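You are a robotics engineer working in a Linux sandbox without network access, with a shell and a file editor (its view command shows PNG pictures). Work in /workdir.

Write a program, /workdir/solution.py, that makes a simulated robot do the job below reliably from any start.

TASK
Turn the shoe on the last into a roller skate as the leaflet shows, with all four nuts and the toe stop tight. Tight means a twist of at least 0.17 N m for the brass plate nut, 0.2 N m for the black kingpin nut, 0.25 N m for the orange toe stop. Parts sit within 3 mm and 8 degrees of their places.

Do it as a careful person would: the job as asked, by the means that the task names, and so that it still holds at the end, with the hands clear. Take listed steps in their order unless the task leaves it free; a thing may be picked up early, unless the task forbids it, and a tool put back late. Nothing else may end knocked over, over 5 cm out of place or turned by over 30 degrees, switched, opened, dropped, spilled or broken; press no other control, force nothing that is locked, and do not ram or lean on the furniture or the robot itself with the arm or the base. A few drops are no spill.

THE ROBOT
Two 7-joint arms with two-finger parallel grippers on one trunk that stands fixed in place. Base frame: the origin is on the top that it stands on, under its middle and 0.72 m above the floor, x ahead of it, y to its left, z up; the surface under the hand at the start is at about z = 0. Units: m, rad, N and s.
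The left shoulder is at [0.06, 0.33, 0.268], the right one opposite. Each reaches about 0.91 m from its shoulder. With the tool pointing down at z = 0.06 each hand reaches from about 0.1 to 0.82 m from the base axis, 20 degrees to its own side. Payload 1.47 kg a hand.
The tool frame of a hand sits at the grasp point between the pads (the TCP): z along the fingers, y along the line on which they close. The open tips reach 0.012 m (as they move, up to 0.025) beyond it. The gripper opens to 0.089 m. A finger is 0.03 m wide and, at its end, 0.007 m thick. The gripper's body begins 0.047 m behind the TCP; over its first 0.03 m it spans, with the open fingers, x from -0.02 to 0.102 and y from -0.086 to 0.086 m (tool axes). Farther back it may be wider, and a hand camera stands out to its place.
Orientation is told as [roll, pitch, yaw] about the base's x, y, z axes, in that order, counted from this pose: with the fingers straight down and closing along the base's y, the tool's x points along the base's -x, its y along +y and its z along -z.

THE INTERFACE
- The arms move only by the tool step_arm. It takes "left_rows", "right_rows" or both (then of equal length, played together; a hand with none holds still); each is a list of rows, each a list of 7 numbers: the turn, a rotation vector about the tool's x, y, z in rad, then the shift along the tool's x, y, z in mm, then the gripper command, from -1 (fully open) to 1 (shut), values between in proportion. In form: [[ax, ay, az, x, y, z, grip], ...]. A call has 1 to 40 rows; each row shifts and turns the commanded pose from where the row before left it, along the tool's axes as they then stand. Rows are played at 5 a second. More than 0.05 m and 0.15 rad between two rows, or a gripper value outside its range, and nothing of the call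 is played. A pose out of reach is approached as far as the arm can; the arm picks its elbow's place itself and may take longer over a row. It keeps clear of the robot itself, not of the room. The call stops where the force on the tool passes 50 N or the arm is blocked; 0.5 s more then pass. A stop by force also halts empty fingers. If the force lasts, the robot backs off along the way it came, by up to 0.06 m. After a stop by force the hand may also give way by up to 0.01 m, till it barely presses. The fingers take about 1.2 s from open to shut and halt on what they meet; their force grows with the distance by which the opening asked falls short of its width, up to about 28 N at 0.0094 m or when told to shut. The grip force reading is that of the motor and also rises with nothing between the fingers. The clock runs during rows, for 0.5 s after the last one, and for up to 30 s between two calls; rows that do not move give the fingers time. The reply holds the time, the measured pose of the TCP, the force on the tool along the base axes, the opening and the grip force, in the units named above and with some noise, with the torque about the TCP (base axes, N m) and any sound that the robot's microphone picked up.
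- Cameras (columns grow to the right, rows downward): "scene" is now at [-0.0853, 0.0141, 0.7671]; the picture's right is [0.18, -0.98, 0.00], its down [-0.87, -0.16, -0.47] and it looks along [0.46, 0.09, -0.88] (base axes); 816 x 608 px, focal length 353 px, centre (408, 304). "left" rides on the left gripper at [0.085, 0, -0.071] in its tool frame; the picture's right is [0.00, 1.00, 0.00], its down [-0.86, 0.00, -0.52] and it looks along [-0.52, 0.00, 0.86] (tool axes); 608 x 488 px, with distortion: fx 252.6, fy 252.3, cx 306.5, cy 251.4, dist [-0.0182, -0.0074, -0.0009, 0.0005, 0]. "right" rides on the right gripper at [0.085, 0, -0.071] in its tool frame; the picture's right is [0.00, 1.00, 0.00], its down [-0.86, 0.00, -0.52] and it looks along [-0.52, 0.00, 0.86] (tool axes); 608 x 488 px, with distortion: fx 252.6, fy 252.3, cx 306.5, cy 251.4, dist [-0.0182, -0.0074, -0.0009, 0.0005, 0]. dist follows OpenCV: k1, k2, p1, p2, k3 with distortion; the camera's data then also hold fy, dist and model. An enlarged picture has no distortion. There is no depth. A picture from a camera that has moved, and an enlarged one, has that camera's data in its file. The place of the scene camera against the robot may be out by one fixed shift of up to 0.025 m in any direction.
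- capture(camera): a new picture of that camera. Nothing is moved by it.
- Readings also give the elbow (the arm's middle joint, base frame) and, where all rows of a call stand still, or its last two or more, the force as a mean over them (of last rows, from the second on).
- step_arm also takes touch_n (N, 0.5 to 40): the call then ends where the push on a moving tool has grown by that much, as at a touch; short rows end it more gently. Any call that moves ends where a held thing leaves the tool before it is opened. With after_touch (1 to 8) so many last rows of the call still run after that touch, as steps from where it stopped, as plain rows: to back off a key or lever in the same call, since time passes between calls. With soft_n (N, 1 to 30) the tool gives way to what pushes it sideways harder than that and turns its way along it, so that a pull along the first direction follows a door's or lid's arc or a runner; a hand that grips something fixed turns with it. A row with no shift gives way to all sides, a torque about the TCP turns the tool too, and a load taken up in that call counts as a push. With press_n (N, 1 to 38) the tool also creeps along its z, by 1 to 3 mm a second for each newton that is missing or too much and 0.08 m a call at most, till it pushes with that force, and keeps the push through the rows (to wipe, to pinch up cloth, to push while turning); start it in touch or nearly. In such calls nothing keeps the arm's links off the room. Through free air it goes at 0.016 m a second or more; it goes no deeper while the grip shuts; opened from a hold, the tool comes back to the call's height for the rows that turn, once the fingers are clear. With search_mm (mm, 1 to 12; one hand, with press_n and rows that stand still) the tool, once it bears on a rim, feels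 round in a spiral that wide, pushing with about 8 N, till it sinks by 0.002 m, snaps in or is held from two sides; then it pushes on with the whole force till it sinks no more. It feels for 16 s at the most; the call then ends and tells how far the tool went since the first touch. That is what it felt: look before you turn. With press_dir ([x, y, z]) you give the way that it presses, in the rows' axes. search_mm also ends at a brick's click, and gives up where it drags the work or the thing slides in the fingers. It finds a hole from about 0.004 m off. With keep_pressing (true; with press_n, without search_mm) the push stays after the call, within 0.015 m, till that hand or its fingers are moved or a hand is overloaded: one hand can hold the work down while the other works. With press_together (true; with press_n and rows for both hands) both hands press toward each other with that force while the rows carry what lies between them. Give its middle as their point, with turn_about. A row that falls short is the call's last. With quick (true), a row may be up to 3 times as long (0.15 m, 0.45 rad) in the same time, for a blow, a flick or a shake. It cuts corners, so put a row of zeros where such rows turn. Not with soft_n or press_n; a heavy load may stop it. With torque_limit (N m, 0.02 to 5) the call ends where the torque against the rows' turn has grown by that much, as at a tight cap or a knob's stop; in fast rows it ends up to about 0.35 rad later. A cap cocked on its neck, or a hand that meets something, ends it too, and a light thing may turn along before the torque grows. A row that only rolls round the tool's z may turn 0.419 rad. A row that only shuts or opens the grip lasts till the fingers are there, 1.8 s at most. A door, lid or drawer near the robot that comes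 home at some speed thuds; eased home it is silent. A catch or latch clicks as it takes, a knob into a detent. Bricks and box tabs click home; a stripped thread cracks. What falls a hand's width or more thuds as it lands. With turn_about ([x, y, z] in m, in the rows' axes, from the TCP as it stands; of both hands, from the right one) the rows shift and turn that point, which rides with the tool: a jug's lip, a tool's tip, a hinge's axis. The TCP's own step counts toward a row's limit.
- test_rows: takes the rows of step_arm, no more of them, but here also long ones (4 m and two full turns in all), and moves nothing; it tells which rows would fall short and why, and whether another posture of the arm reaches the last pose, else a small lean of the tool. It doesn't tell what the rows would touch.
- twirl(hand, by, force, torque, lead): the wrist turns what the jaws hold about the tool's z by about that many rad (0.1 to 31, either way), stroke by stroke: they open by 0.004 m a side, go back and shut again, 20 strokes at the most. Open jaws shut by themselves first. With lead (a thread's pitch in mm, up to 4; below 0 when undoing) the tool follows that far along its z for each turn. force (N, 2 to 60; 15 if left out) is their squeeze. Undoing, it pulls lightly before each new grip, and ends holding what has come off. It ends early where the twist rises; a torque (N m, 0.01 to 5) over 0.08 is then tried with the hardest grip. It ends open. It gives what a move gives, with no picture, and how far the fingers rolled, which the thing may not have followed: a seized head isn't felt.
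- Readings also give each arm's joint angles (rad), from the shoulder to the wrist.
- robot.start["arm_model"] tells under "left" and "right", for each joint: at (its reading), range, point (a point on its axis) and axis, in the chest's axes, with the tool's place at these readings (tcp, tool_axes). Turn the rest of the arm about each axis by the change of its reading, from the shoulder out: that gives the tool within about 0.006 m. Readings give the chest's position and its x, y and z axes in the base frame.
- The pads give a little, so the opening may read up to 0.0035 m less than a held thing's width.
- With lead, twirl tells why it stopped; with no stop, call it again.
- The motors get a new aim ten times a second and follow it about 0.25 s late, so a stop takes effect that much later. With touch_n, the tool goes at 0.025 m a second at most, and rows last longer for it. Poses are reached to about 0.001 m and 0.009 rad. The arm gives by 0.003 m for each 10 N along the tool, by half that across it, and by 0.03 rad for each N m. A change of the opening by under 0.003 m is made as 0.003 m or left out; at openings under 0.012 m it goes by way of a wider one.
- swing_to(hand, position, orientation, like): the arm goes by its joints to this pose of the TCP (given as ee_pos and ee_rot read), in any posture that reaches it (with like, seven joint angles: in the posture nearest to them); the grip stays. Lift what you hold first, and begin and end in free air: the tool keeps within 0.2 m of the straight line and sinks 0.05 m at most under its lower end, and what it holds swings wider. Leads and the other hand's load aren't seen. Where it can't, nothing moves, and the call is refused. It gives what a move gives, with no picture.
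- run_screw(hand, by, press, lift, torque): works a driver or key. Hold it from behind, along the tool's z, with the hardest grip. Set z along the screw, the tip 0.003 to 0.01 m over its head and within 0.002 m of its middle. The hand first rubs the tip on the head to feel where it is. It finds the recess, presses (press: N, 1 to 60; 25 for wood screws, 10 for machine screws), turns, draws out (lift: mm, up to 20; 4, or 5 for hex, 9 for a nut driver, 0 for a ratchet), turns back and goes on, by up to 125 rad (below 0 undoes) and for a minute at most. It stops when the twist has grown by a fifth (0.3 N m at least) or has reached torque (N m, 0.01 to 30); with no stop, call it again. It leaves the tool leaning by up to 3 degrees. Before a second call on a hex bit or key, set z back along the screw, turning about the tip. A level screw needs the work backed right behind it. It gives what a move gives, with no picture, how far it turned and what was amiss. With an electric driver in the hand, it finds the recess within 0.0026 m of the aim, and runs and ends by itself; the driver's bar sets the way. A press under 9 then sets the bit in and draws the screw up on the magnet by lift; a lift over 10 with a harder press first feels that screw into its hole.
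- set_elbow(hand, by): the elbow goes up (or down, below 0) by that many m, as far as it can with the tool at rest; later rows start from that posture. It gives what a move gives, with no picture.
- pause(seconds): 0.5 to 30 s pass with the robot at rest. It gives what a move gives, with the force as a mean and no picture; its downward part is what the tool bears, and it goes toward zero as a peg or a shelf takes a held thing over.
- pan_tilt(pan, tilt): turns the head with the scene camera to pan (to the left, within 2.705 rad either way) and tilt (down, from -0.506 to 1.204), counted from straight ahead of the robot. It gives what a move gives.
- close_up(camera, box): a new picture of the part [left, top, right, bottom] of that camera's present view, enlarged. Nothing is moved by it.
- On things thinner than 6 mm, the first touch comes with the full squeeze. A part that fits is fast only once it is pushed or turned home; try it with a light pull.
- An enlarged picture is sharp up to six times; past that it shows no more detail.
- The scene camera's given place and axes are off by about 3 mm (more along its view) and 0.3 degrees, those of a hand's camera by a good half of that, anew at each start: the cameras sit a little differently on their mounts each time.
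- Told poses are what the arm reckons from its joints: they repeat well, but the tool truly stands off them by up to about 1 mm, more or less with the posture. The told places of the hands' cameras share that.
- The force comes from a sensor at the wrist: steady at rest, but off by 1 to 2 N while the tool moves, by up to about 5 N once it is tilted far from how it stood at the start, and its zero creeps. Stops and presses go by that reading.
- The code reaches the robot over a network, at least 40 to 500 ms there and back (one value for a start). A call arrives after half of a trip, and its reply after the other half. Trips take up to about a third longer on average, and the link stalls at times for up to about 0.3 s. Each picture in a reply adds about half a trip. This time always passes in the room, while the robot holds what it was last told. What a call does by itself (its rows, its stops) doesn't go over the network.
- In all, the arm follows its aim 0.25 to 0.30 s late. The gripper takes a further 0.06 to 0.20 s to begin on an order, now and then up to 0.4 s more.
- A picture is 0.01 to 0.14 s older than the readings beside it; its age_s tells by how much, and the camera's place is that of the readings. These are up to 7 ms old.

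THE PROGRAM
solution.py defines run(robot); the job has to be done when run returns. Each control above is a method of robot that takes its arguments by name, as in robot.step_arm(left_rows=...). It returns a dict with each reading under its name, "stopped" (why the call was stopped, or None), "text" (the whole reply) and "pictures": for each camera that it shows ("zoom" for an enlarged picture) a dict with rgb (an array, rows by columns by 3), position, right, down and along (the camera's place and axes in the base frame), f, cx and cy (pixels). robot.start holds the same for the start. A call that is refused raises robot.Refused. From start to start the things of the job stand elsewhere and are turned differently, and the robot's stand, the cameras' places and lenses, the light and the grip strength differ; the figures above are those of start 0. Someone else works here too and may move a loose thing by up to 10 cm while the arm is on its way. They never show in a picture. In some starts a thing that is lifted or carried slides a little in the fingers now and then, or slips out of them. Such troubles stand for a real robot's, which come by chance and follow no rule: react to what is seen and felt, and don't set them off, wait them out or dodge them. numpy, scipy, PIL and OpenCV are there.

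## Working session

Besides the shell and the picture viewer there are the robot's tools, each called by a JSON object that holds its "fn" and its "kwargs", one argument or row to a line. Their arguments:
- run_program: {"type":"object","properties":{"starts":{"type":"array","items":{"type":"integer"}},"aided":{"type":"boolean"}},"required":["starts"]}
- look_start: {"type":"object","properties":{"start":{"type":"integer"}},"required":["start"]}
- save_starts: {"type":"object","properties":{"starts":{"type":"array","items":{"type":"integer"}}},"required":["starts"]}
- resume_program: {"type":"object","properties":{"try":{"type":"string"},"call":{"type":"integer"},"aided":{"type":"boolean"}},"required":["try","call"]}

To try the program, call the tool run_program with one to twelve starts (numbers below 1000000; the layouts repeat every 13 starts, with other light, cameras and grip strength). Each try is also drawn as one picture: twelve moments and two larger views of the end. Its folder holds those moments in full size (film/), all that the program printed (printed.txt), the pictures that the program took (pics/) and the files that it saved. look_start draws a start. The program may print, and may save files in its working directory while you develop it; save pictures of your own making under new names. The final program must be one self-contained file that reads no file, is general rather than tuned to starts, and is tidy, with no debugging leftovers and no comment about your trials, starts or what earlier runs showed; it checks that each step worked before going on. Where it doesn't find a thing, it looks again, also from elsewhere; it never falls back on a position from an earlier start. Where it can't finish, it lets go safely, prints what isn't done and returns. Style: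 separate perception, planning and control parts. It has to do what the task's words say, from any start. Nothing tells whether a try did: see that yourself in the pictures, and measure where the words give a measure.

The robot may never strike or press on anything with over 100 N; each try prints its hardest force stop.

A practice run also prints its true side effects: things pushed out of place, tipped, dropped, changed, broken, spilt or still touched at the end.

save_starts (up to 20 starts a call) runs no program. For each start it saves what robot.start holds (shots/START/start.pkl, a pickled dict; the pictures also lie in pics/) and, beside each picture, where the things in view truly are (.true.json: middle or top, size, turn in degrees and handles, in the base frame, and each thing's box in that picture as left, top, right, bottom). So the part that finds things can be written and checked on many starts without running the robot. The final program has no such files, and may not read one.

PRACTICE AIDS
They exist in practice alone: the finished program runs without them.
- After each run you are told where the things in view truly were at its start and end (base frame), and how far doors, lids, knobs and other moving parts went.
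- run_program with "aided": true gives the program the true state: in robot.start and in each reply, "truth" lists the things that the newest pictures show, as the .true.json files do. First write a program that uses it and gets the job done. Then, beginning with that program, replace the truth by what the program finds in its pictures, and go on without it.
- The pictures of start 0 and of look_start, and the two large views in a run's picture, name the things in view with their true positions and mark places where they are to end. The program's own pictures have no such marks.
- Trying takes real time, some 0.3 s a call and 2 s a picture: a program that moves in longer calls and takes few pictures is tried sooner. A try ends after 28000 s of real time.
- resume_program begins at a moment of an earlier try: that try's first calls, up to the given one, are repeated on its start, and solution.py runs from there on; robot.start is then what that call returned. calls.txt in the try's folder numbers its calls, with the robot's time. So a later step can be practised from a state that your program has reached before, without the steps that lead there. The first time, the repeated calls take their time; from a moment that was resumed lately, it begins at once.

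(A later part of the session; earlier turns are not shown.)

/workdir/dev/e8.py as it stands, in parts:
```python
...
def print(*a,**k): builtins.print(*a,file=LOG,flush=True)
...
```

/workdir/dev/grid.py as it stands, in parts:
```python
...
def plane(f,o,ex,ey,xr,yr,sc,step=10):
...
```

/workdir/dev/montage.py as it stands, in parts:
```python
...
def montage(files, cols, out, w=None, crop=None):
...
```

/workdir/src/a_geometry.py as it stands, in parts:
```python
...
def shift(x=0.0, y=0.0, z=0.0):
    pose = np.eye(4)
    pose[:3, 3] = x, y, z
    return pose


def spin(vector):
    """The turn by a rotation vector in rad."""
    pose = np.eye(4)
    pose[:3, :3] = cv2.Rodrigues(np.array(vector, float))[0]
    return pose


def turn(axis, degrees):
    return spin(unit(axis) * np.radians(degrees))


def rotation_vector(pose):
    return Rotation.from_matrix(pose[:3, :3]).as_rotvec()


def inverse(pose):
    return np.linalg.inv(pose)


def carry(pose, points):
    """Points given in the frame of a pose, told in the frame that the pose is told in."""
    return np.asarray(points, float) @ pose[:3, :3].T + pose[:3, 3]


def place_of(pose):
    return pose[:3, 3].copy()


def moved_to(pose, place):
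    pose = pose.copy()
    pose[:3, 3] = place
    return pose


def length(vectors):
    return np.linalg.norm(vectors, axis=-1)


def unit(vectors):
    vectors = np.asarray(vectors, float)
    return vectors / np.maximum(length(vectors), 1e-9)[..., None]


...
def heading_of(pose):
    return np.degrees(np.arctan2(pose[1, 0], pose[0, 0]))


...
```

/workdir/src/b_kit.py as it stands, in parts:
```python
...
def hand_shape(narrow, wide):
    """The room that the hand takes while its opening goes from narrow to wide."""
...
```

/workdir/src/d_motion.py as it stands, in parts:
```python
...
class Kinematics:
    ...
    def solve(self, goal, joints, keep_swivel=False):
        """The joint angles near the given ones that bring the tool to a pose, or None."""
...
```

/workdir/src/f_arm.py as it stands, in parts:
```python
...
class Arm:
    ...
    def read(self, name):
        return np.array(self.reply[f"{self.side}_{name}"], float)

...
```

```bash
cd /workdir && cat dev/fake.py dev/grid.py dev/montage.py; ls runs/013_start14 runs/013_start14/pics | head -100; python3 -c "
import json
m=json.load(open('runs/013_start14/meta.json'))
print(len(m))
for i,e in enumerate(m): print(i,e['tag'],e['cam'],e['side'],[round(v) for v in [r[3] for r in e['tool'][:3]]],len(e['truth'] or []))
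print(m[0]['truth'][0])
"
```

```text
"""kinematic stand-in for dry runs"""
import pickle,json,glob,numpy as np,copy
from scipy.spatial.transform import Rotation as Rot
class Fake:
    class Refused(Exception): pass
    def __init__(s,S,n):
        s.S=S; s.start=pickle.load(open(f'/workdir/shots/{n}/start.pkl','rb')); th={}
        for f in glob.glob(f'/workdir/shots/{n}/pics/*.true.json'):
            for t in json.load(open(f))['things']: th[t['name'],tuple(t['centre'])]=t
        s.start['truth']=list(th.values()); s.r=dict(s.start)
        s.k={a:S.Arm(s,a).kinematics for a in ('left','right')}
    def set(s,a,q):
        T=s.k[a].forward(q)[0]; s.r=dict(s.r); s.r[a+'_joint angles']=list(q); s.r[a+'_ee_pos']=list(T[:3,3]/1000); s.r[a+'_ee_rot']=list(Rot.from_matrix((T@s.S.DOWN)[:3,:3]).as_euler('xyz')); s.r['t']+=2; return s.r
    def swing_to(s,hand,position,orientation,like): return s.set(hand,np.array(like))
    def step_arm(s,**k): return s.r
    def test_rows(s,**k): return s.r
    def capture(s,camera): return s.r
    def close_up(s,camera,box): r=dict(s.r); r['pictures']={'zoom':r['pictures'][camera]}; return r
import cv2,json,numpy as np
def project(s,X):
    d=np.array(X,float)-s['position']; z=d@s['along']; x=d@s['right']/z; y=d@s['down']/z
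    if s.get('dist') is not None:
        k1,k2,p1,p2,k3=s['dist']; r=x*x+y*y; g=1+k1*r+k2*r*r
        x,y=x*g+2*p1*x*y+p2*(r+2*x*x),y*g+p1*(r+2*y*y)+2*p2*x*y
    return np.stack([s['cx']+s['f']*x,s['cy']+s.get('fy',s['f'])*y],-1)
def plane(f,o,ex,ey,xr,yr,sc,step=10):
    s=json.load(open(f+'.json')); im=cv2.imread(f+'.png')
    xs=np.arange(xr[0],xr[1],1/sc); ys=np.arange(yr[0],yr[1],1/sc)
    X=(np.array(o)+xs[None,:,None]*np.array(ex)+ys[:,None,None]*np.array(ey))/1000
    uv=project(s,X).astype(np.float32)
    out=cv2.remap(im,uv[...,0],uv[...,1],cv2.INTER_CUBIC)
    out=(255*(out/255.)**0.6).astype(np.uint8)
    for x in range(int(np.ceil(xr[0]/step)*step),xr[1],step):
        u=int((x-xr[0])*sc); ov=out.copy(); cv2.line(ov,(u,0),(u,len(ys)),(0,0,255) if x%(5*step)==0 else (255,255,0)); out=cv2.addWeighted(out,.7,ov,.3,0)
        if x%(2*step)==0: cv2.putText(out,str(x),(u-10,12),0,.4,(0,0,255))
    for y in range(int(np.ceil(yr[0]/step)*step),yr[1],step):
        v=int((y-yr[0])*sc); ov=out.copy(); cv2.line(ov,(0,v),(len(xs),v),(0,0,255) if y%(5*step)==0 else (255,255,0)); out=cv2.addWeighted(out,.7,ov,.3,0)
        if y%(2*step)==0: cv2.putText(out,str(y),(0,v+4),0,.4,(0,0,255))
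    return out
import sys, cv2, numpy as np
def montage(files, cols, out, w=None, crop=None):
    ims=[cv2.imread(f) for f in files]
    if crop: ims=[i[crop[1]:crop[3],crop[0]:crop[2]] for i in ims]
    if w: ims=[cv2.resize(i,(w,int(i.shape[0]*w/i.shape[1])),interpolation=cv2.INTER_AREA if w<i.shape[1] else cv2.INTER_CUBIC) for i in ims]
    H=max(i.shape[0] for i in ims);W=max(i.shape[1] for i in ims)
    rows=(len(ims)+cols-1)//cols
    M=np.zeros((rows*H,cols*W,3),np.uint8)
    for k,i in enumerate(ims):
        M[k//cols*H:k//cols*H+i.shape[0],k%cols*W:k%cols*W+i.shape[1]]=i
        cv2.putText(M,files[k][-28:],(k%cols*W+3,k//cols*H+14),0,0.45,(0,255,255),1)
    cv2.imwrite(out,M)
if __name__=='__main__':
    montage(sys.argv[4:],int(sys.argv[2]),sys.argv[1],int(sys.argv[3]) or None)
runs/013_start14:
calls.txt
film
film.png
log.txt
meta.json
pics
printed.txt
solution.py

runs/013_start14/pics:
000_left.json
000_left.png
000_right.json
000_right.png
000_scene.json
000_scene.png
002_right.json
002_right.png
004_right.json
004_right.png
007_right.json
007_right.png
010_left.json
010_left.png
012_left.json
012_left.png
015_left.json
015_left.png
017_left.json
017_left.png
020_left.json
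020_left.png
021_scene.json
021_scene.png
023_left.json
023_left.png
025_zoom.json
025_zoom.png
028_zoom.json
028_zoom.png
031_zoom.json
031_zoom.png
033_zoom.json
033_zoom.png
037_right.json
037_right.png
040_zoom.json
040_zoom.png
042_zoom.json
042_zoom.png
045_zoom.json
045_zoom.png
047_zoom.json
047_zoom.png
052_left.json
052_left.png
053_zoom.json
053_zoom.png
056_zoom.json
056_zoom.png
061_left.json
061_left.png
062_zoom.json
062_zoom.png
064_left.json
064_left.png
065_zoom.json
065_zoom.png
068_zoom.json
068_zoom.png
071_left.json
071_left.png
072_zoom.json
072_zoom.png
075_left.json
075_left.png
076_zoom.json
076_zoom.png
078_zoom.json
078_zoom.png
082_left.json
082_left.png
083_zoom.json
083_zoom.png
086_zoom.json
086_zoom.png
090_left.json
090_left.png
091_zoom.json
091_zoom.png
093_zoom.json
093_zoom.png
097_left.json
097_left.png
098_zoom.json
098_zoom.png
101_zoom.json
101_zoom.png
104_left.json
65
0 survey right right [290, -280, 330] 16
1 survey right right [400, -250, 329] 16
2 survey right right [331, -429, 330] 16
3 survey left left [290, 300, 330] 16
4 survey left left [400, 330, 330] 16
5 survey left left [430, 35, 330] 16
6 survey left left [210, 74, 330] 16
7 survey left left [330, 430, 330] 14
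8 scene scene left [330, 430, 330] 14
9 shoe left left [267, 94, 321] 16
10 studs zoom left [267, 34, 225] 16
11 studs zoom left [267, 34, 226] 16
12 studs zoom left [267, 34, 226] 16
13 studs zoom left [267, 34, 226] 16
14 shoe right right [268, -26, 321] 16
15 studs zoom right [267, 34, 226] 16
16 studs zoom right [268, 34, 226] 16
17 studs zoom right [267, 34, 226] 16
18 studs zoom right [267, 34, 226] 16
19 white truck cushion left left [488, 97, 111] 16
20 white truck cushion zoom left [488, 97, 111] 16
21 white truck cushion zoom left [474, 14, 97] 16
22 skate board left left [336, 34, 247] 16
23 skate board zoom left [336, 34, 247] 16
24 blue skate plate left left [397, 137, 177] 16
25 blue skate plate zoom left [397, 137, 177] 16
26 blue skate plate zoom left [412, 53, 149] 16
27 brass plate nut left left [375, 263, 116] 16
28 brass plate nut zoom left [375, 263, 116] 16
29 black kingpin nut left left [431, 311, 112] 16
30 black kingpin nut zoom left [431, 311, 112] 16
31 black kingpin nut zoom left [474, 237, 98] 16
32 black kingpin nut left left [241, 260, 176] 16
33 black kingpin nut zoom left [241, 260, 176] 16
34 black kingpin nut zoom left [204, 262, 94] 16
35 white truck cushion left left [266, 291, 116] 16
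36 white truck cushion zoom left [266, 291, 116] 16
37 white truck cushion zoom left [205, 317, 95] 16
38 brass plate nut left left [378, 380, 116] 16
39 brass plate nut zoom left [378, 380, 116] 16
40 brass plate nut zoom left [364, 296, 102] 16
41 red truck cushion left left [396, 389, 110] 16
42 red truck cushion zoom left [396, 389, 110] 16
43 red truck cushion zoom left [476, 360, 96] 16
44 cushion retainer left left [273, 285, 120] 16
45 cushion retainer zoom left [273, 285, 120] 16
46 cushion retainer zoom left [288, 369, 106] 16
47 cushion retainer left left [272, 347, 120] 16
48 cushion retainer zoom left [272, 347, 120] 16
49 cushion retainer zoom left [287, 431, 106] 16
50 red truck cushion left left [267, 380, 116] 16
51 red truck cushion zoom left [267, 380, 116] 16
52 red truck cushion zoom left [332, 435, 102] 16
53 skate truck right right [284, -442, 167] 15
54 skate truck zoom right [284, -442, 167] 15
55 skate truck zoom right [269, -357, 138] 16
56 orange toe stop right right [308, -370, 126] 16
57 orange toe stop zoom right [308, -370, 126] 16
58 orange toe stop zoom right [388, -340, 112] 16
59 green toe spacer right right [389, -256, 115] 16
60 green toe spacer zoom right [389, -256, 115] 16
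61 green toe spacer zoom right [454, -201, 101] 16
62 skate truck right right [266, -255, 164] 16
63 skate truck zoom right [266, -255, 164] 16
64 skate truck zoom right [202, -200, 135] 16
{'name': 'blue skate plate', 'centre': [0.412, 0.053, 0.049], 'size': [0.25, 0.04, 0.057], 'yaw': 90.0, 'tilt': 0, 'foot_top_z': [0.021, 0.078]}
```

View /workdir/start0/pics/000_scene.png

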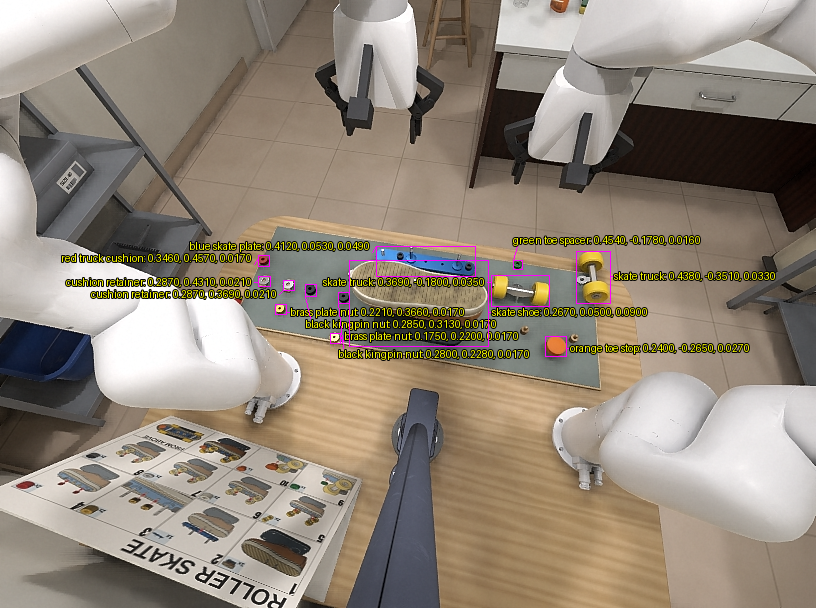

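```bash
cd /workdir && python3 - <<'E'
import glob,sys
sys.path.insert(0,'dev')
from montage import montage
fs=sorted(f for f in glob.glob('runs/013_start14/pics/*.png') if not f.split('/')[-1].startswith('000'))
montage(fs[:8]+[fs[9]],3,'dev/m1.png')
z=[f for f in fs if 'zoom' in f]
montage(z[:8:2]+z[8:],7,'dev/m2.png',290)
E
```

```text
(no output)
```

View /workdir/dev/m1.png

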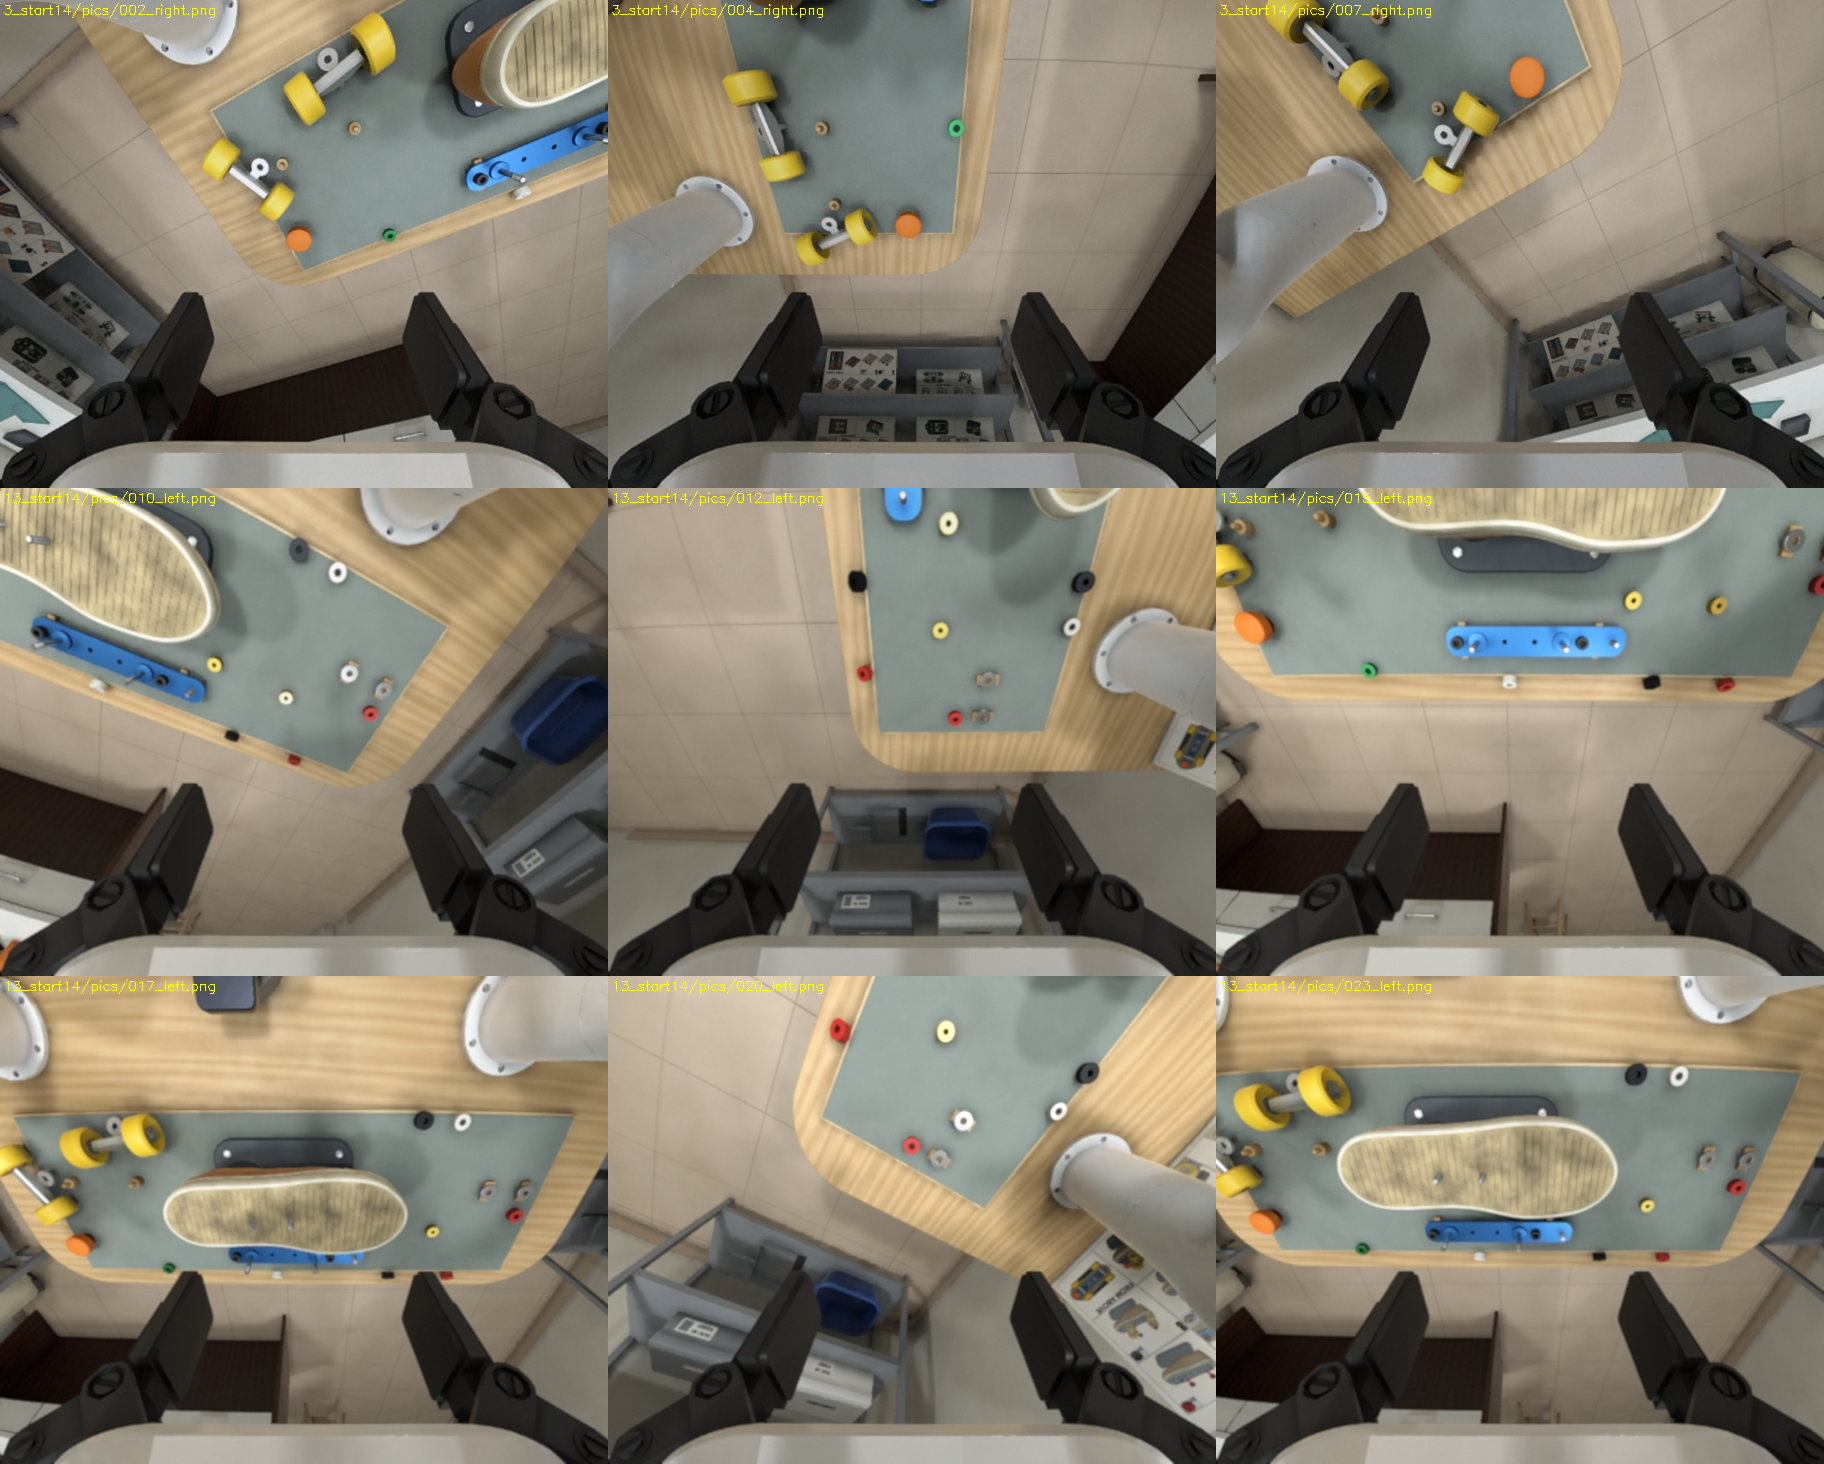

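View /workdir/dev/m2.png

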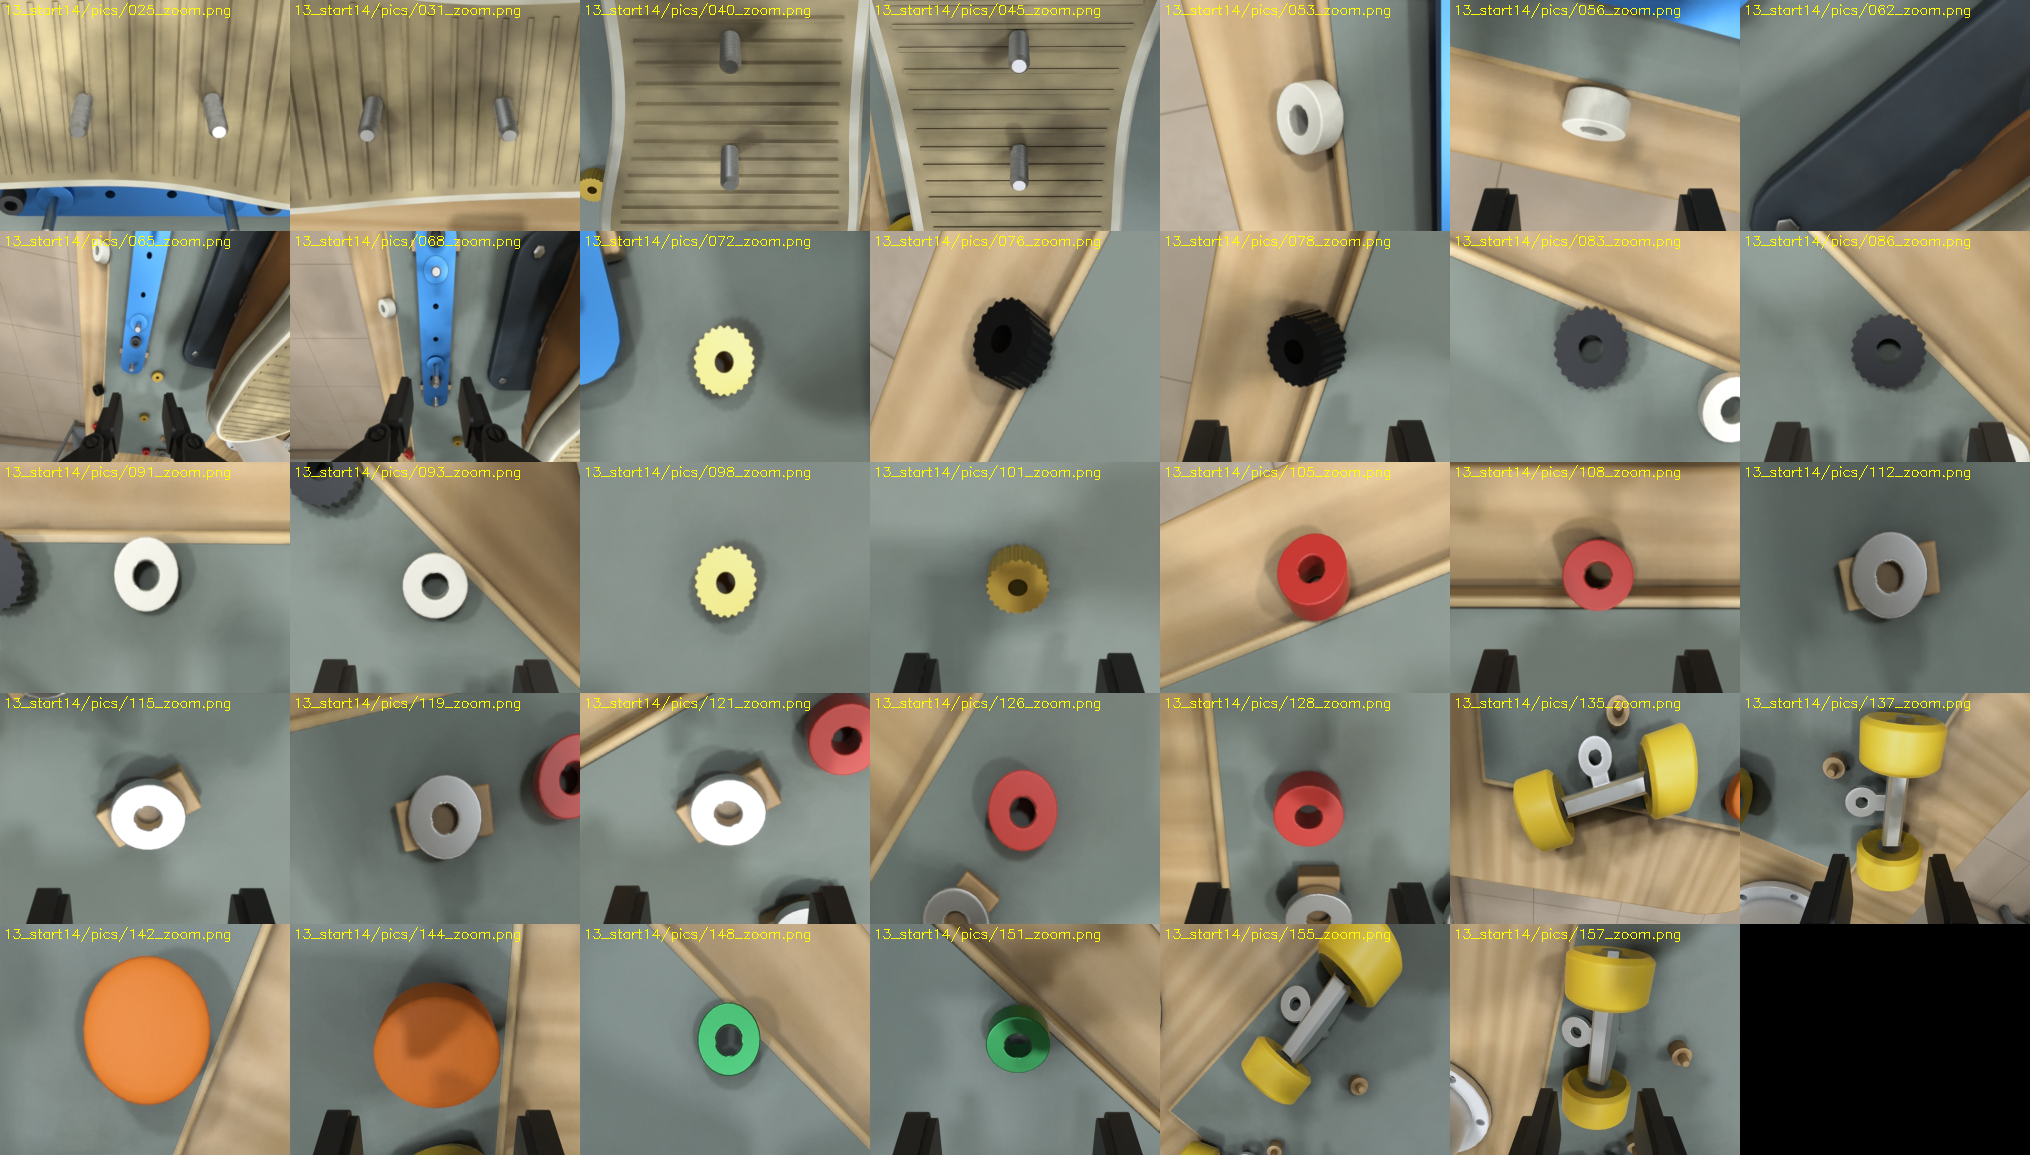

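```bash
cd /workdir && cat > src/c_perception.py <<'E'


# =================================================================================================
# Perception: pictures, and fitting shapes to their edges
# =================================================================================================

def sample(image, pixels):
    """The image's values at an array (rows, columns, 2) of places between its pixels."""
    return cv2.remap(image, pixels.astype(np.float32), None, cv2.INTER_LINEAR, borderMode=cv2.BORDER_REPLICATE)


def edge_tensor(rgb, blur):
    """Per pixel, two numbers whose product with (cos 2a, sin 2a) is the squared contrast across a."""
    smooth = cv2.GaussianBlur(rgb, (0, 0), blur)
    dx, dy = (cv2.Sobel(smooth, cv2.CV_32F, *order, scale=(1 + blur) / 8) for order in ((1, 0), (0, 1)))
    return np.dstack([(dx * dx - dy * dy).sum(2), 2 * (dx * dy).sum(2)])


def doubled(tangents):
    """(cos 2a, sin 2a) for the directions a across some tangents in a plane."""
    x, y = unit(tangents).T
    return np.stack([y * y - x * x, -2 * x * y], -1)


def certainty(squared_contrast):
    """From 0 for no edge to 1 for a clear one."""
    contrast = np.sqrt(np.maximum(squared_contrast, 0))
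    return contrast ** 1.5 / (contrast ** 1.5 + 30)


class Picture:
    """A picture with its camera; screens are the (shape, pose) pairs known to block the view."""

    def __init__(self, data, camera_error=np.zeros(3), screens=()):
        self.rgb = np.asarray(data["rgb"], np.float32)
        self.eye = 1000 * np.array(data["position"]) + camera_error
        self.axes = np.array([data["right"], data["down"], data["along"]])
        self.focal = np.array([data["f"], data.get("fy") or data["f"]])
        self.centre = np.array([data["cx"], data["cy"]])
        self.size = np.array(self.rgb.shape[1::-1])
        self.distortion = np.zeros(5) if data.get("dist") is None else np.array(data["dist"])
        self.screens = list(screens)

    @cached_property
    def tensor(self):
        return edge_tensor(self.rgb, np.clip(self.focal[0] / 800, 0.7, 1.5))

    def project(self, points):
        x, y, z = np.moveaxis((points - self.eye) @ self.axes.T, -1, 0)
        x, y = (np.clip(value / np.maximum(z, 1e-3), -1.8, 1.8) for value in (x, y))
        k1, k2, p1, p2, k3 = self.distortion
        r = x * x + y * y
        gain = 1 + r * (k1 + r * (k2 + r * k3))
        bent = x * gain + 2 * p1 * x * y + p2 * (r + 2 * x * x), y * gain + 2 * p2 * x * y + p1 * (r + 2 * y * y)
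        return self.centre - 0.5 + self.focal * np.stack(bent, -1)

    def frames(self, points, margin=2.0):
        pixels = self.project(points)
        return ((pixels > margin) & (pixels < self.size - 1 - margin)).all(-1)

    def colours(self, points):
        return sample(self.rgb, self.project(points)[None])[0]

    def onto_level(self, points, height):
        """Where the lines of sight through some points meet a level plane."""
        offsets = points - self.eye
        return self.eye + offsets * (height - self.eye[2]) / offsets[..., 2:]

    def edges_of(self, shape, pose):
        """Points and tangents of the edges that the picture shows of a shape at a pose."""
        back = inverse(pose)
        points, tangents = shape.edges(carry(back, self.eye), [(other, back @ at) for other, at in self.screens])
        shown = self.frames(carry(pose, points))
        return points[shown], tangents[shown]

    def edge_offsets(self, points, tangents, spread):
        """For each edge point: the direction across it, how far off the picture's edge lies that
        way, and how sure that is."""
        across = unit(np.cross(tangents, points - self.eye))
        pixels = self.project(points)
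        steps = np.linspace(-3, 3, 31) * spread
        stride = self.project(points + across) - pixels
        tensor = sample(self.tensor, pixels[:, None] + steps[:, None] * stride[:, None])
        contrast = np.einsum("ijk,ik->ij", tensor, doubled(self.project(points + tangents) - pixels))
        before, middle, after = contrast[:, :-2], contrast[:, 1:-1], contrast[:, 2:]
        peaks = (middle > before) & (middle >= after)
        offsets = steps[1:-1] + 0.1 * spread * (after - before) / np.where(peaks, 2 * middle - before - after, np.inf)
        weights = peaks * certainty(middle) * np.exp(-0.5 * (offsets / spread) ** 2)
        return across, (weights * offsets).sum(1) / (weights.sum(1) + 1e-9), weights.max(1)


@dataclass
class Fit:
    pose: np.ndarray
    quality: float          # the share of the expected edges that were seen


def fit_shape(shape, start, pictures, doubt=(10, 10, 10, 20, 20, 20), spread=1.5, prior=None):
    """Moves a shape until its edges lie on those of the pictures.

    doubt tells how far the prior pose may be out, along (mm) and about (degrees) its own axes;
    spread tells how far the start's edges may be off (mm).
    """
    prior = start if prior is None else prior
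    firmness = np.diag(1 / np.r_[doubt[:3], np.radians(doubt[3:])] ** 2)
    grain = [max(0.3, 0.7 * length(place_of(start) - picture.eye) / picture.focal[0]) for picture in pictures]
    pose, sureness = start, []
    for stage, share in enumerate(np.geomspace(1, 0.15, 12)):
        if stage % 4 == 0:
            edges = [picture.edges_of(shape, pose) for picture in pictures]
        away = inverse(prior) @ pose
        matrix, pull, sureness = firmness.copy(), -firmness @ np.r_[away[:3, 3], rotation_vector(away)], []
        for picture, (points, tangents), finest in zip(pictures, edges, grain):
            if len(points):
                width = max(share * spread, finest)
                points = carry(pose, points)
                across, offsets, sure = picture.edge_offsets(points, tangents @ pose[:3, :3].T, width)
                rows = np.hstack([across @ prior[:3, :3], np.cross(points - pose[:3, 3], across) @ prior[:3, :3]])
                weights = 0.25 * sure / width ** 2
                matrix += rows.T @ (rows * weights[:, None])
                pull += rows.T @ (weights * offsets)
                sureness.extend(sure)
        step = np.linalg.solve(matrix, pull)
        pose = prior @ moved_to(spin(step[3:]) @ away, away[:3, 3] + step[:3])
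    return Fit(pose, sum(sureness) / max(len(sureness), 20))


class TopView:
    """A picture redrawn as if all that it shows lay in one level plane."""

    def __init__(self, picture, middle, reach, pixel):
        self.pixel, count = pixel, int(reach / pixel)
        ticks = pixel * np.arange(-count, count + 1)
        self.points = middle + np.stack(np.meshgrid(ticks, ticks, [0.0]), -1)[:, :, 0]
        coarseness = pixel * picture.focal[0] / length(middle - picture.eye)
        source = cv2.GaussianBlur(picture.rgb, (0, 0), max(0.3, 0.4 * coarseness))
        self.rgb = sample(source, picture.project(self.points))
        self.shown = picture.frames(self.points)

    def cells(self, points):
        """The (column, row) under each point."""
        return np.rint((points - self.points[0, 0])[..., :2] / self.pixel).astype(int)


def search_shape(shape, poses, picture, reach, pixel):
    """Slides each of some poses sideways to where the picture's edges suit it; the best first."""
    middle = np.mean([place_of(pose) for pose in poses], axis=0)
    outlines = []
    for pose in poses:
        points, tangents = shape.edges(carry(inverse(pose), picture.eye))
        near, far = (picture.onto_level(carry(pose, p), middle[2]) for p in (points, points + tangents))
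        outlines.append((near, np.argmax(doubled((far - near)[:, :2]) @ EDGE_WAYS.T, 1)))
    extent = max(np.abs(near - middle).max() for near, _ in outlines)
    view = TopView(picture, middle, reach + extent + 3 * pixel, pixel)
    tensor = edge_tensor(view.rgb, 0.7) * view.shown[..., None]
    layers = [cv2.GaussianBlur(cv2.dilate(certainty(tensor @ way), np.ones((2, 2))), (0, 0), 0.8) for way in EDGE_WAYS]
    count, fits = int(reach / pixel), []
    for pose, (near, ways) in zip(poses, outlines):
        total = sum(layers[way][row - count:row + count + 1, column - count:column + count + 1]
                    for (column, row), way in zip(view.cells(near), ways))
        row, column = np.unravel_index(total.argmax(), total.shape)
        fits.append(Fit(shift(pixel * (column - count), pixel * (row - count)) @ pose, total.max() / len(near)))
    return sorted(fits, key=lambda fit: -fit.quality)


EDGE_WAYS = np.array([(np.cos(a), np.sin(a)) for a in np.arange(8) * np.pi / 4], np.float32)
E
cat > dev/data.py <<'E'
"""offline access to the data set"""
import glob,json,cv2,numpy as np,types,sys,time,pickle,os
def load_src():
    S=types.ModuleType('S'); sys.modules['S']=S
    for f in sorted(glob.glob('/workdir/src/*.py')): exec(compile(open(f).read(),f,'exec'),S.__dict__)
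    return S
S=load_src()
def raw(f):
    d=json.load(open(f[:-4]+'.json')); d['rgb']=cv2.imread(f)[...,::-1].copy(); return d
STARTS=[13,14,15,16,17,18,19,20,21,22,24,25]
def entries(n):
    m=json.load(open(f'/workdir/runs/013_start{n}/meta.json'))
    fs=sorted(f for f in glob.glob(f'/workdir/runs/013_start{n}/pics/*.png') if not f.split('/')[-1].startswith('000'))
    assert len(fs)==len(m)
    for e,f in zip(m,fs): e['file']=f; e['tool']=np.array(e['tool']); e['start']=n
    return m
CAL=pickle.load(open('/workdir/dev/cal.pkl','rb')) if os.path.exists('/workdir/dev/cal.pkl') else {}
def pic(e,cal=True,screens=True):
    if e['cam']=='scene': return S.Picture(raw(e['file']))
    err=CAL.get((e['start'],e['side']),{'e':np.zeros(3)})['e'] if cal else np.zeros(3)
    w=round(e['w'])
    return S.Picture(raw(e['file']),e['tool'][:3,:3]@err,[(S.hand_shape(w,w),e['tool'])] if screens else [])
def draw(p,things,crop=None,size=400,col=(0,0,255)):
    im=p.rgb[...,::-1].astype(np.uint8).copy()
    uv=[p.project(S.carry(T,p.edges_of(sh,T)[0])) for sh,T in things]
    al=np.concatenate(uv) if uv else np.zeros((0,2))
    if crop and len(al):
        c=(al.min(0)+al.max(0))/2; h=(al.max(0)-al.min(0)).max()/2*crop
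        k=size/(2*h); M=np.array([[k,0,size/2-k*c[0]],[0,k,size/2-k*c[1]]]); im=cv2.warpAffine(im,M,(size,size),flags=cv2.INTER_CUBIC); al=al@M[:,:2].T+M[:,2]
    for u in al: cv2.circle(im,(int(u[0]*8),int(u[1]*8)),7,col,-1,cv2.LINE_AA,3)
    return im
def sheet(ims,cols,out='/workdir/dev/m1.png',labels=None):
    H=max(i.shape[0] for i in ims);W=max(i.shape[1] for i in ims); rows=(len(ims)+cols-1)//cols
    M=np.zeros((rows*H,cols*W,3),np.uint8)
    for k,i in enumerate(ims):
        M[k//cols*H:k//cols*H+i.shape[0],k%cols*W:k%cols*W+i.shape[1]]=i
        if labels: cv2.putText(M,labels[k],(k%cols*W+3,k//cols*H+14),0,0.45,(255,0,255),1,cv2.LINE_AA)
    cv2.imwrite(out,M)
def shoe_of(n): return S.shift(267,34-(50 if n%13==11 else 0),151)@S.turn(S.Z,90)
E
cat > dev/t_studs.py <<'E'
from data import *
np.set_printoptions(precision=2,suppress=True,linewidth=150)
ims=[];lab=[];cal={}
for n in STARTS:
    for side in ('left','right'):
        es=[e for e in entries(n) if e['tag']=='studs' and e['side']==side]; A=[];b=[];q=[];yaws=[]
        t=time.time()
        for e in es:
            p=pic(e,False); T=shoe_of(n)
            f=S.search_shape(S.STUDS,[T@S.turn(S.Z,a)@S.shift(z=dz) for a in (-2,0,2) for dz in (-3,0,3)],p,8,0.4)[0]
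            f=S.fit_shape(S.STUDS,f.pose,[p],(10,10,10,.02,.02,5),0.8,prior=T)
            R=e['tool'][:3,:3]; A.append(np.c_[np.eye(3)[:,:2],-R]); b.append(f.pose[:3,3]-(0,0,151)); q.append(f.quality); yaws.append(S.heading_of(f.pose))
            if n in (13,14,15): ims.append(draw(p,[(S.STUDS,f.pose)],1.2,300)); lab.append(f'{n} {f.quality:.2f}')
        A=np.vstack(A);b=np.concatenate(b); x=np.linalg.lstsq(A,b,rcond=None)[0]
        cal[n,side]=dict(e=x[2:],P=x[:2],yaw=np.mean(yaws))
        print(n,side,len(es),x,'res',np.abs(A@x-b).reshape(-1,3).max(0),np.array(q),np.array(yaws)-90,round(time.time()-t,2))
sheet(ims,6,labels=lab); pickle.dump(cal,open('/workdir/dev/cal.pkl','wb'))
E
cd dev && python3 t_studs.py
```

```text
13 left 4 [267.23  34.54   0.97   0.99  -4.92] res [0.16 0.2  0.6 ] [0.73 0.68 0.73 0.76] [-0.14 -0.03  0.06 -0.03] 0.35
13 right 4 [267.01  34.54  -2.04  -0.56   4.23] res [0.11 0.13 0.19] [0.69 0.75 0.77 0.74] [0.09 0.34 0.11 0.12] 0.33
14 left 4 [267.66  33.93  -0.78  -0.54   0.08] res [0.16 0.28 0.36] [0.71 0.65 0.67 0.76] [-0.25 -0.1   0.04 -0.07] 0.33
14 right 4 [267.54  34.3   -1.68  -0.82   1.86] res [0.12 0.19 0.26] [0.7  0.72 0.78 0.71] [ 0.07  0.05  0.08 -0.05] 0.34
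15 left 4 [266.31  34.36   0.19   0.18  -3.66] res [0.17 0.11 0.33] [0.71 0.72 0.72 0.79] [-0.03 -0.03  0.17  0.01] 0.34
15 right 4 [266.35  34.1   -0.67  -0.45   0.67] res [0.03 0.14 0.14] [0.74 0.74 0.82 0.75] [-0.13 -0.07 -0.27 -0.24] 0.35
16 left 4 [266.55  34.66  -0.36  -0.67  -3.39] res [0.13 0.13 0.14] [0.74 0.7  0.73 0.77] [-0.01  0.07  0.02  0.04] 0.32
16 right 4 [266.93  34.12  -0.69  -0.81   1.97] res [0.07 0.19 0.27] [0.71 0.76 0.77 0.77] [-0.03 -0.16 -0.08 -0.19] 0.34
17 left 4 [267.33  33.27   1.96  -0.53  -1.99] res [0.27 0.29 0.42] [0.72 0.71 0.76 0.79] [-0.07 -0.05 -0.08 -0.1 ] 0.32
17 right 4 [267.37  33.37   1.44  -0.45   0.24] res [0.14 0.26 0.23] [0.69 0.75 0.79 0.74] [0.16 0.03 0.09 0.24] 0.34
18 left 4 [267.32  34.44   0.13   0.3   -2.39] res [0.12 0.21 0.3 ] [0.75 0.7  0.73 0.78] [-0.07 -0.05  0.02 -0.07] 0.34
18 right 4 [267.42  33.96  -2.78   1.92  -0.45] res [0.14 0.2  0.23] [0.69 0.75 0.78 0.71] [-0.    0.08 -0.02 -0.01] 0.32
19 left 4 [266.74  33.2   -0.48   0.28  -2.34] res [0.13 0.07 0.22] [0.77 0.71 0.72 0.78] [-0.42 -0.27 -0.08 -0.23] 0.33
19 right 4 [267.21  33.86   0.22  -0.51   1.87] res [0.18 0.15 0.17] [0.73 0.75 0.78 0.76] [-0.1   0.04 -0.11 -0.31] 0.36
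20 left 4 [267.43  33.04  -0.1    0.12  -2.06] res [0.03 0.08 0.39] [0.74 0.69 0.71 0.78] [ 0.03 -0.08  0.04 -0.05] 0.32
20 right 4 [267.41  33.18   0.45   0.35   0.38] res [0.09 0.12 0.16] [0.73 0.73 0.77 0.73] [-0.01  0.13  0.07  0.12] 0.32
21 left 4 [266.41  34.28  -1.88   0.29  -0.45] res [0.12 0.11 0.16] [0.75 0.73 0.75 0.79] [0.08 0.17 0.3  0.14] 0.28
21 right 4 [267.24  33.21   0.13  -1.4    1.74] res [0.13 0.17 0.14] [0.68 0.74 0.75 0.71] [ 0.01 -0.07 -0.06 -0.16] 0.31
22 left 4 [267.47  33.44   0.87   0.37  -3.16] res [0.11 0.12 0.33] [0.68 0.69 0.68 0.77] [ 0.05 -0.07  0.16 -0.05] 0.33
22 right 4 [266.96  33.02  -2.46  -1.14   4.57] res [0.05 0.09 0.1 ] [0.72 0.7  0.78 0.68] [-0.1  -0.04 -0.1   0.11] 0.33
24 left 4 [267.1  -15.33  -0.57  -2.88  -0.92] res [0.17 0.21 0.09] [0.74 0.65 0.67 0.75] [0.19 0.2  0.32 0.27] 0.34
24 right 4 [266.88 -15.38  -1.6   -0.33   5.32] res [0.29 0.25 0.08] [0.7  0.7  0.75 0.7 ] [0.16 0.23 0.2  0.1 ] 0.33
25 left 4 [266.26  33.18   1.49  -0.16  -3.16] res [0.21 0.25 0.46] [0.76 0.7  0.72 0.77] [-0.62 -0.45 -0.21 -0.46] 0.34
25 right 4 [267.15  33.65  -0.21  -0.05  -1.18] res [0.2  0.18 0.1 ] [0.71 0.74 0.77 0.76] [0.31 0.35 0.28 0.17] 0.33
```

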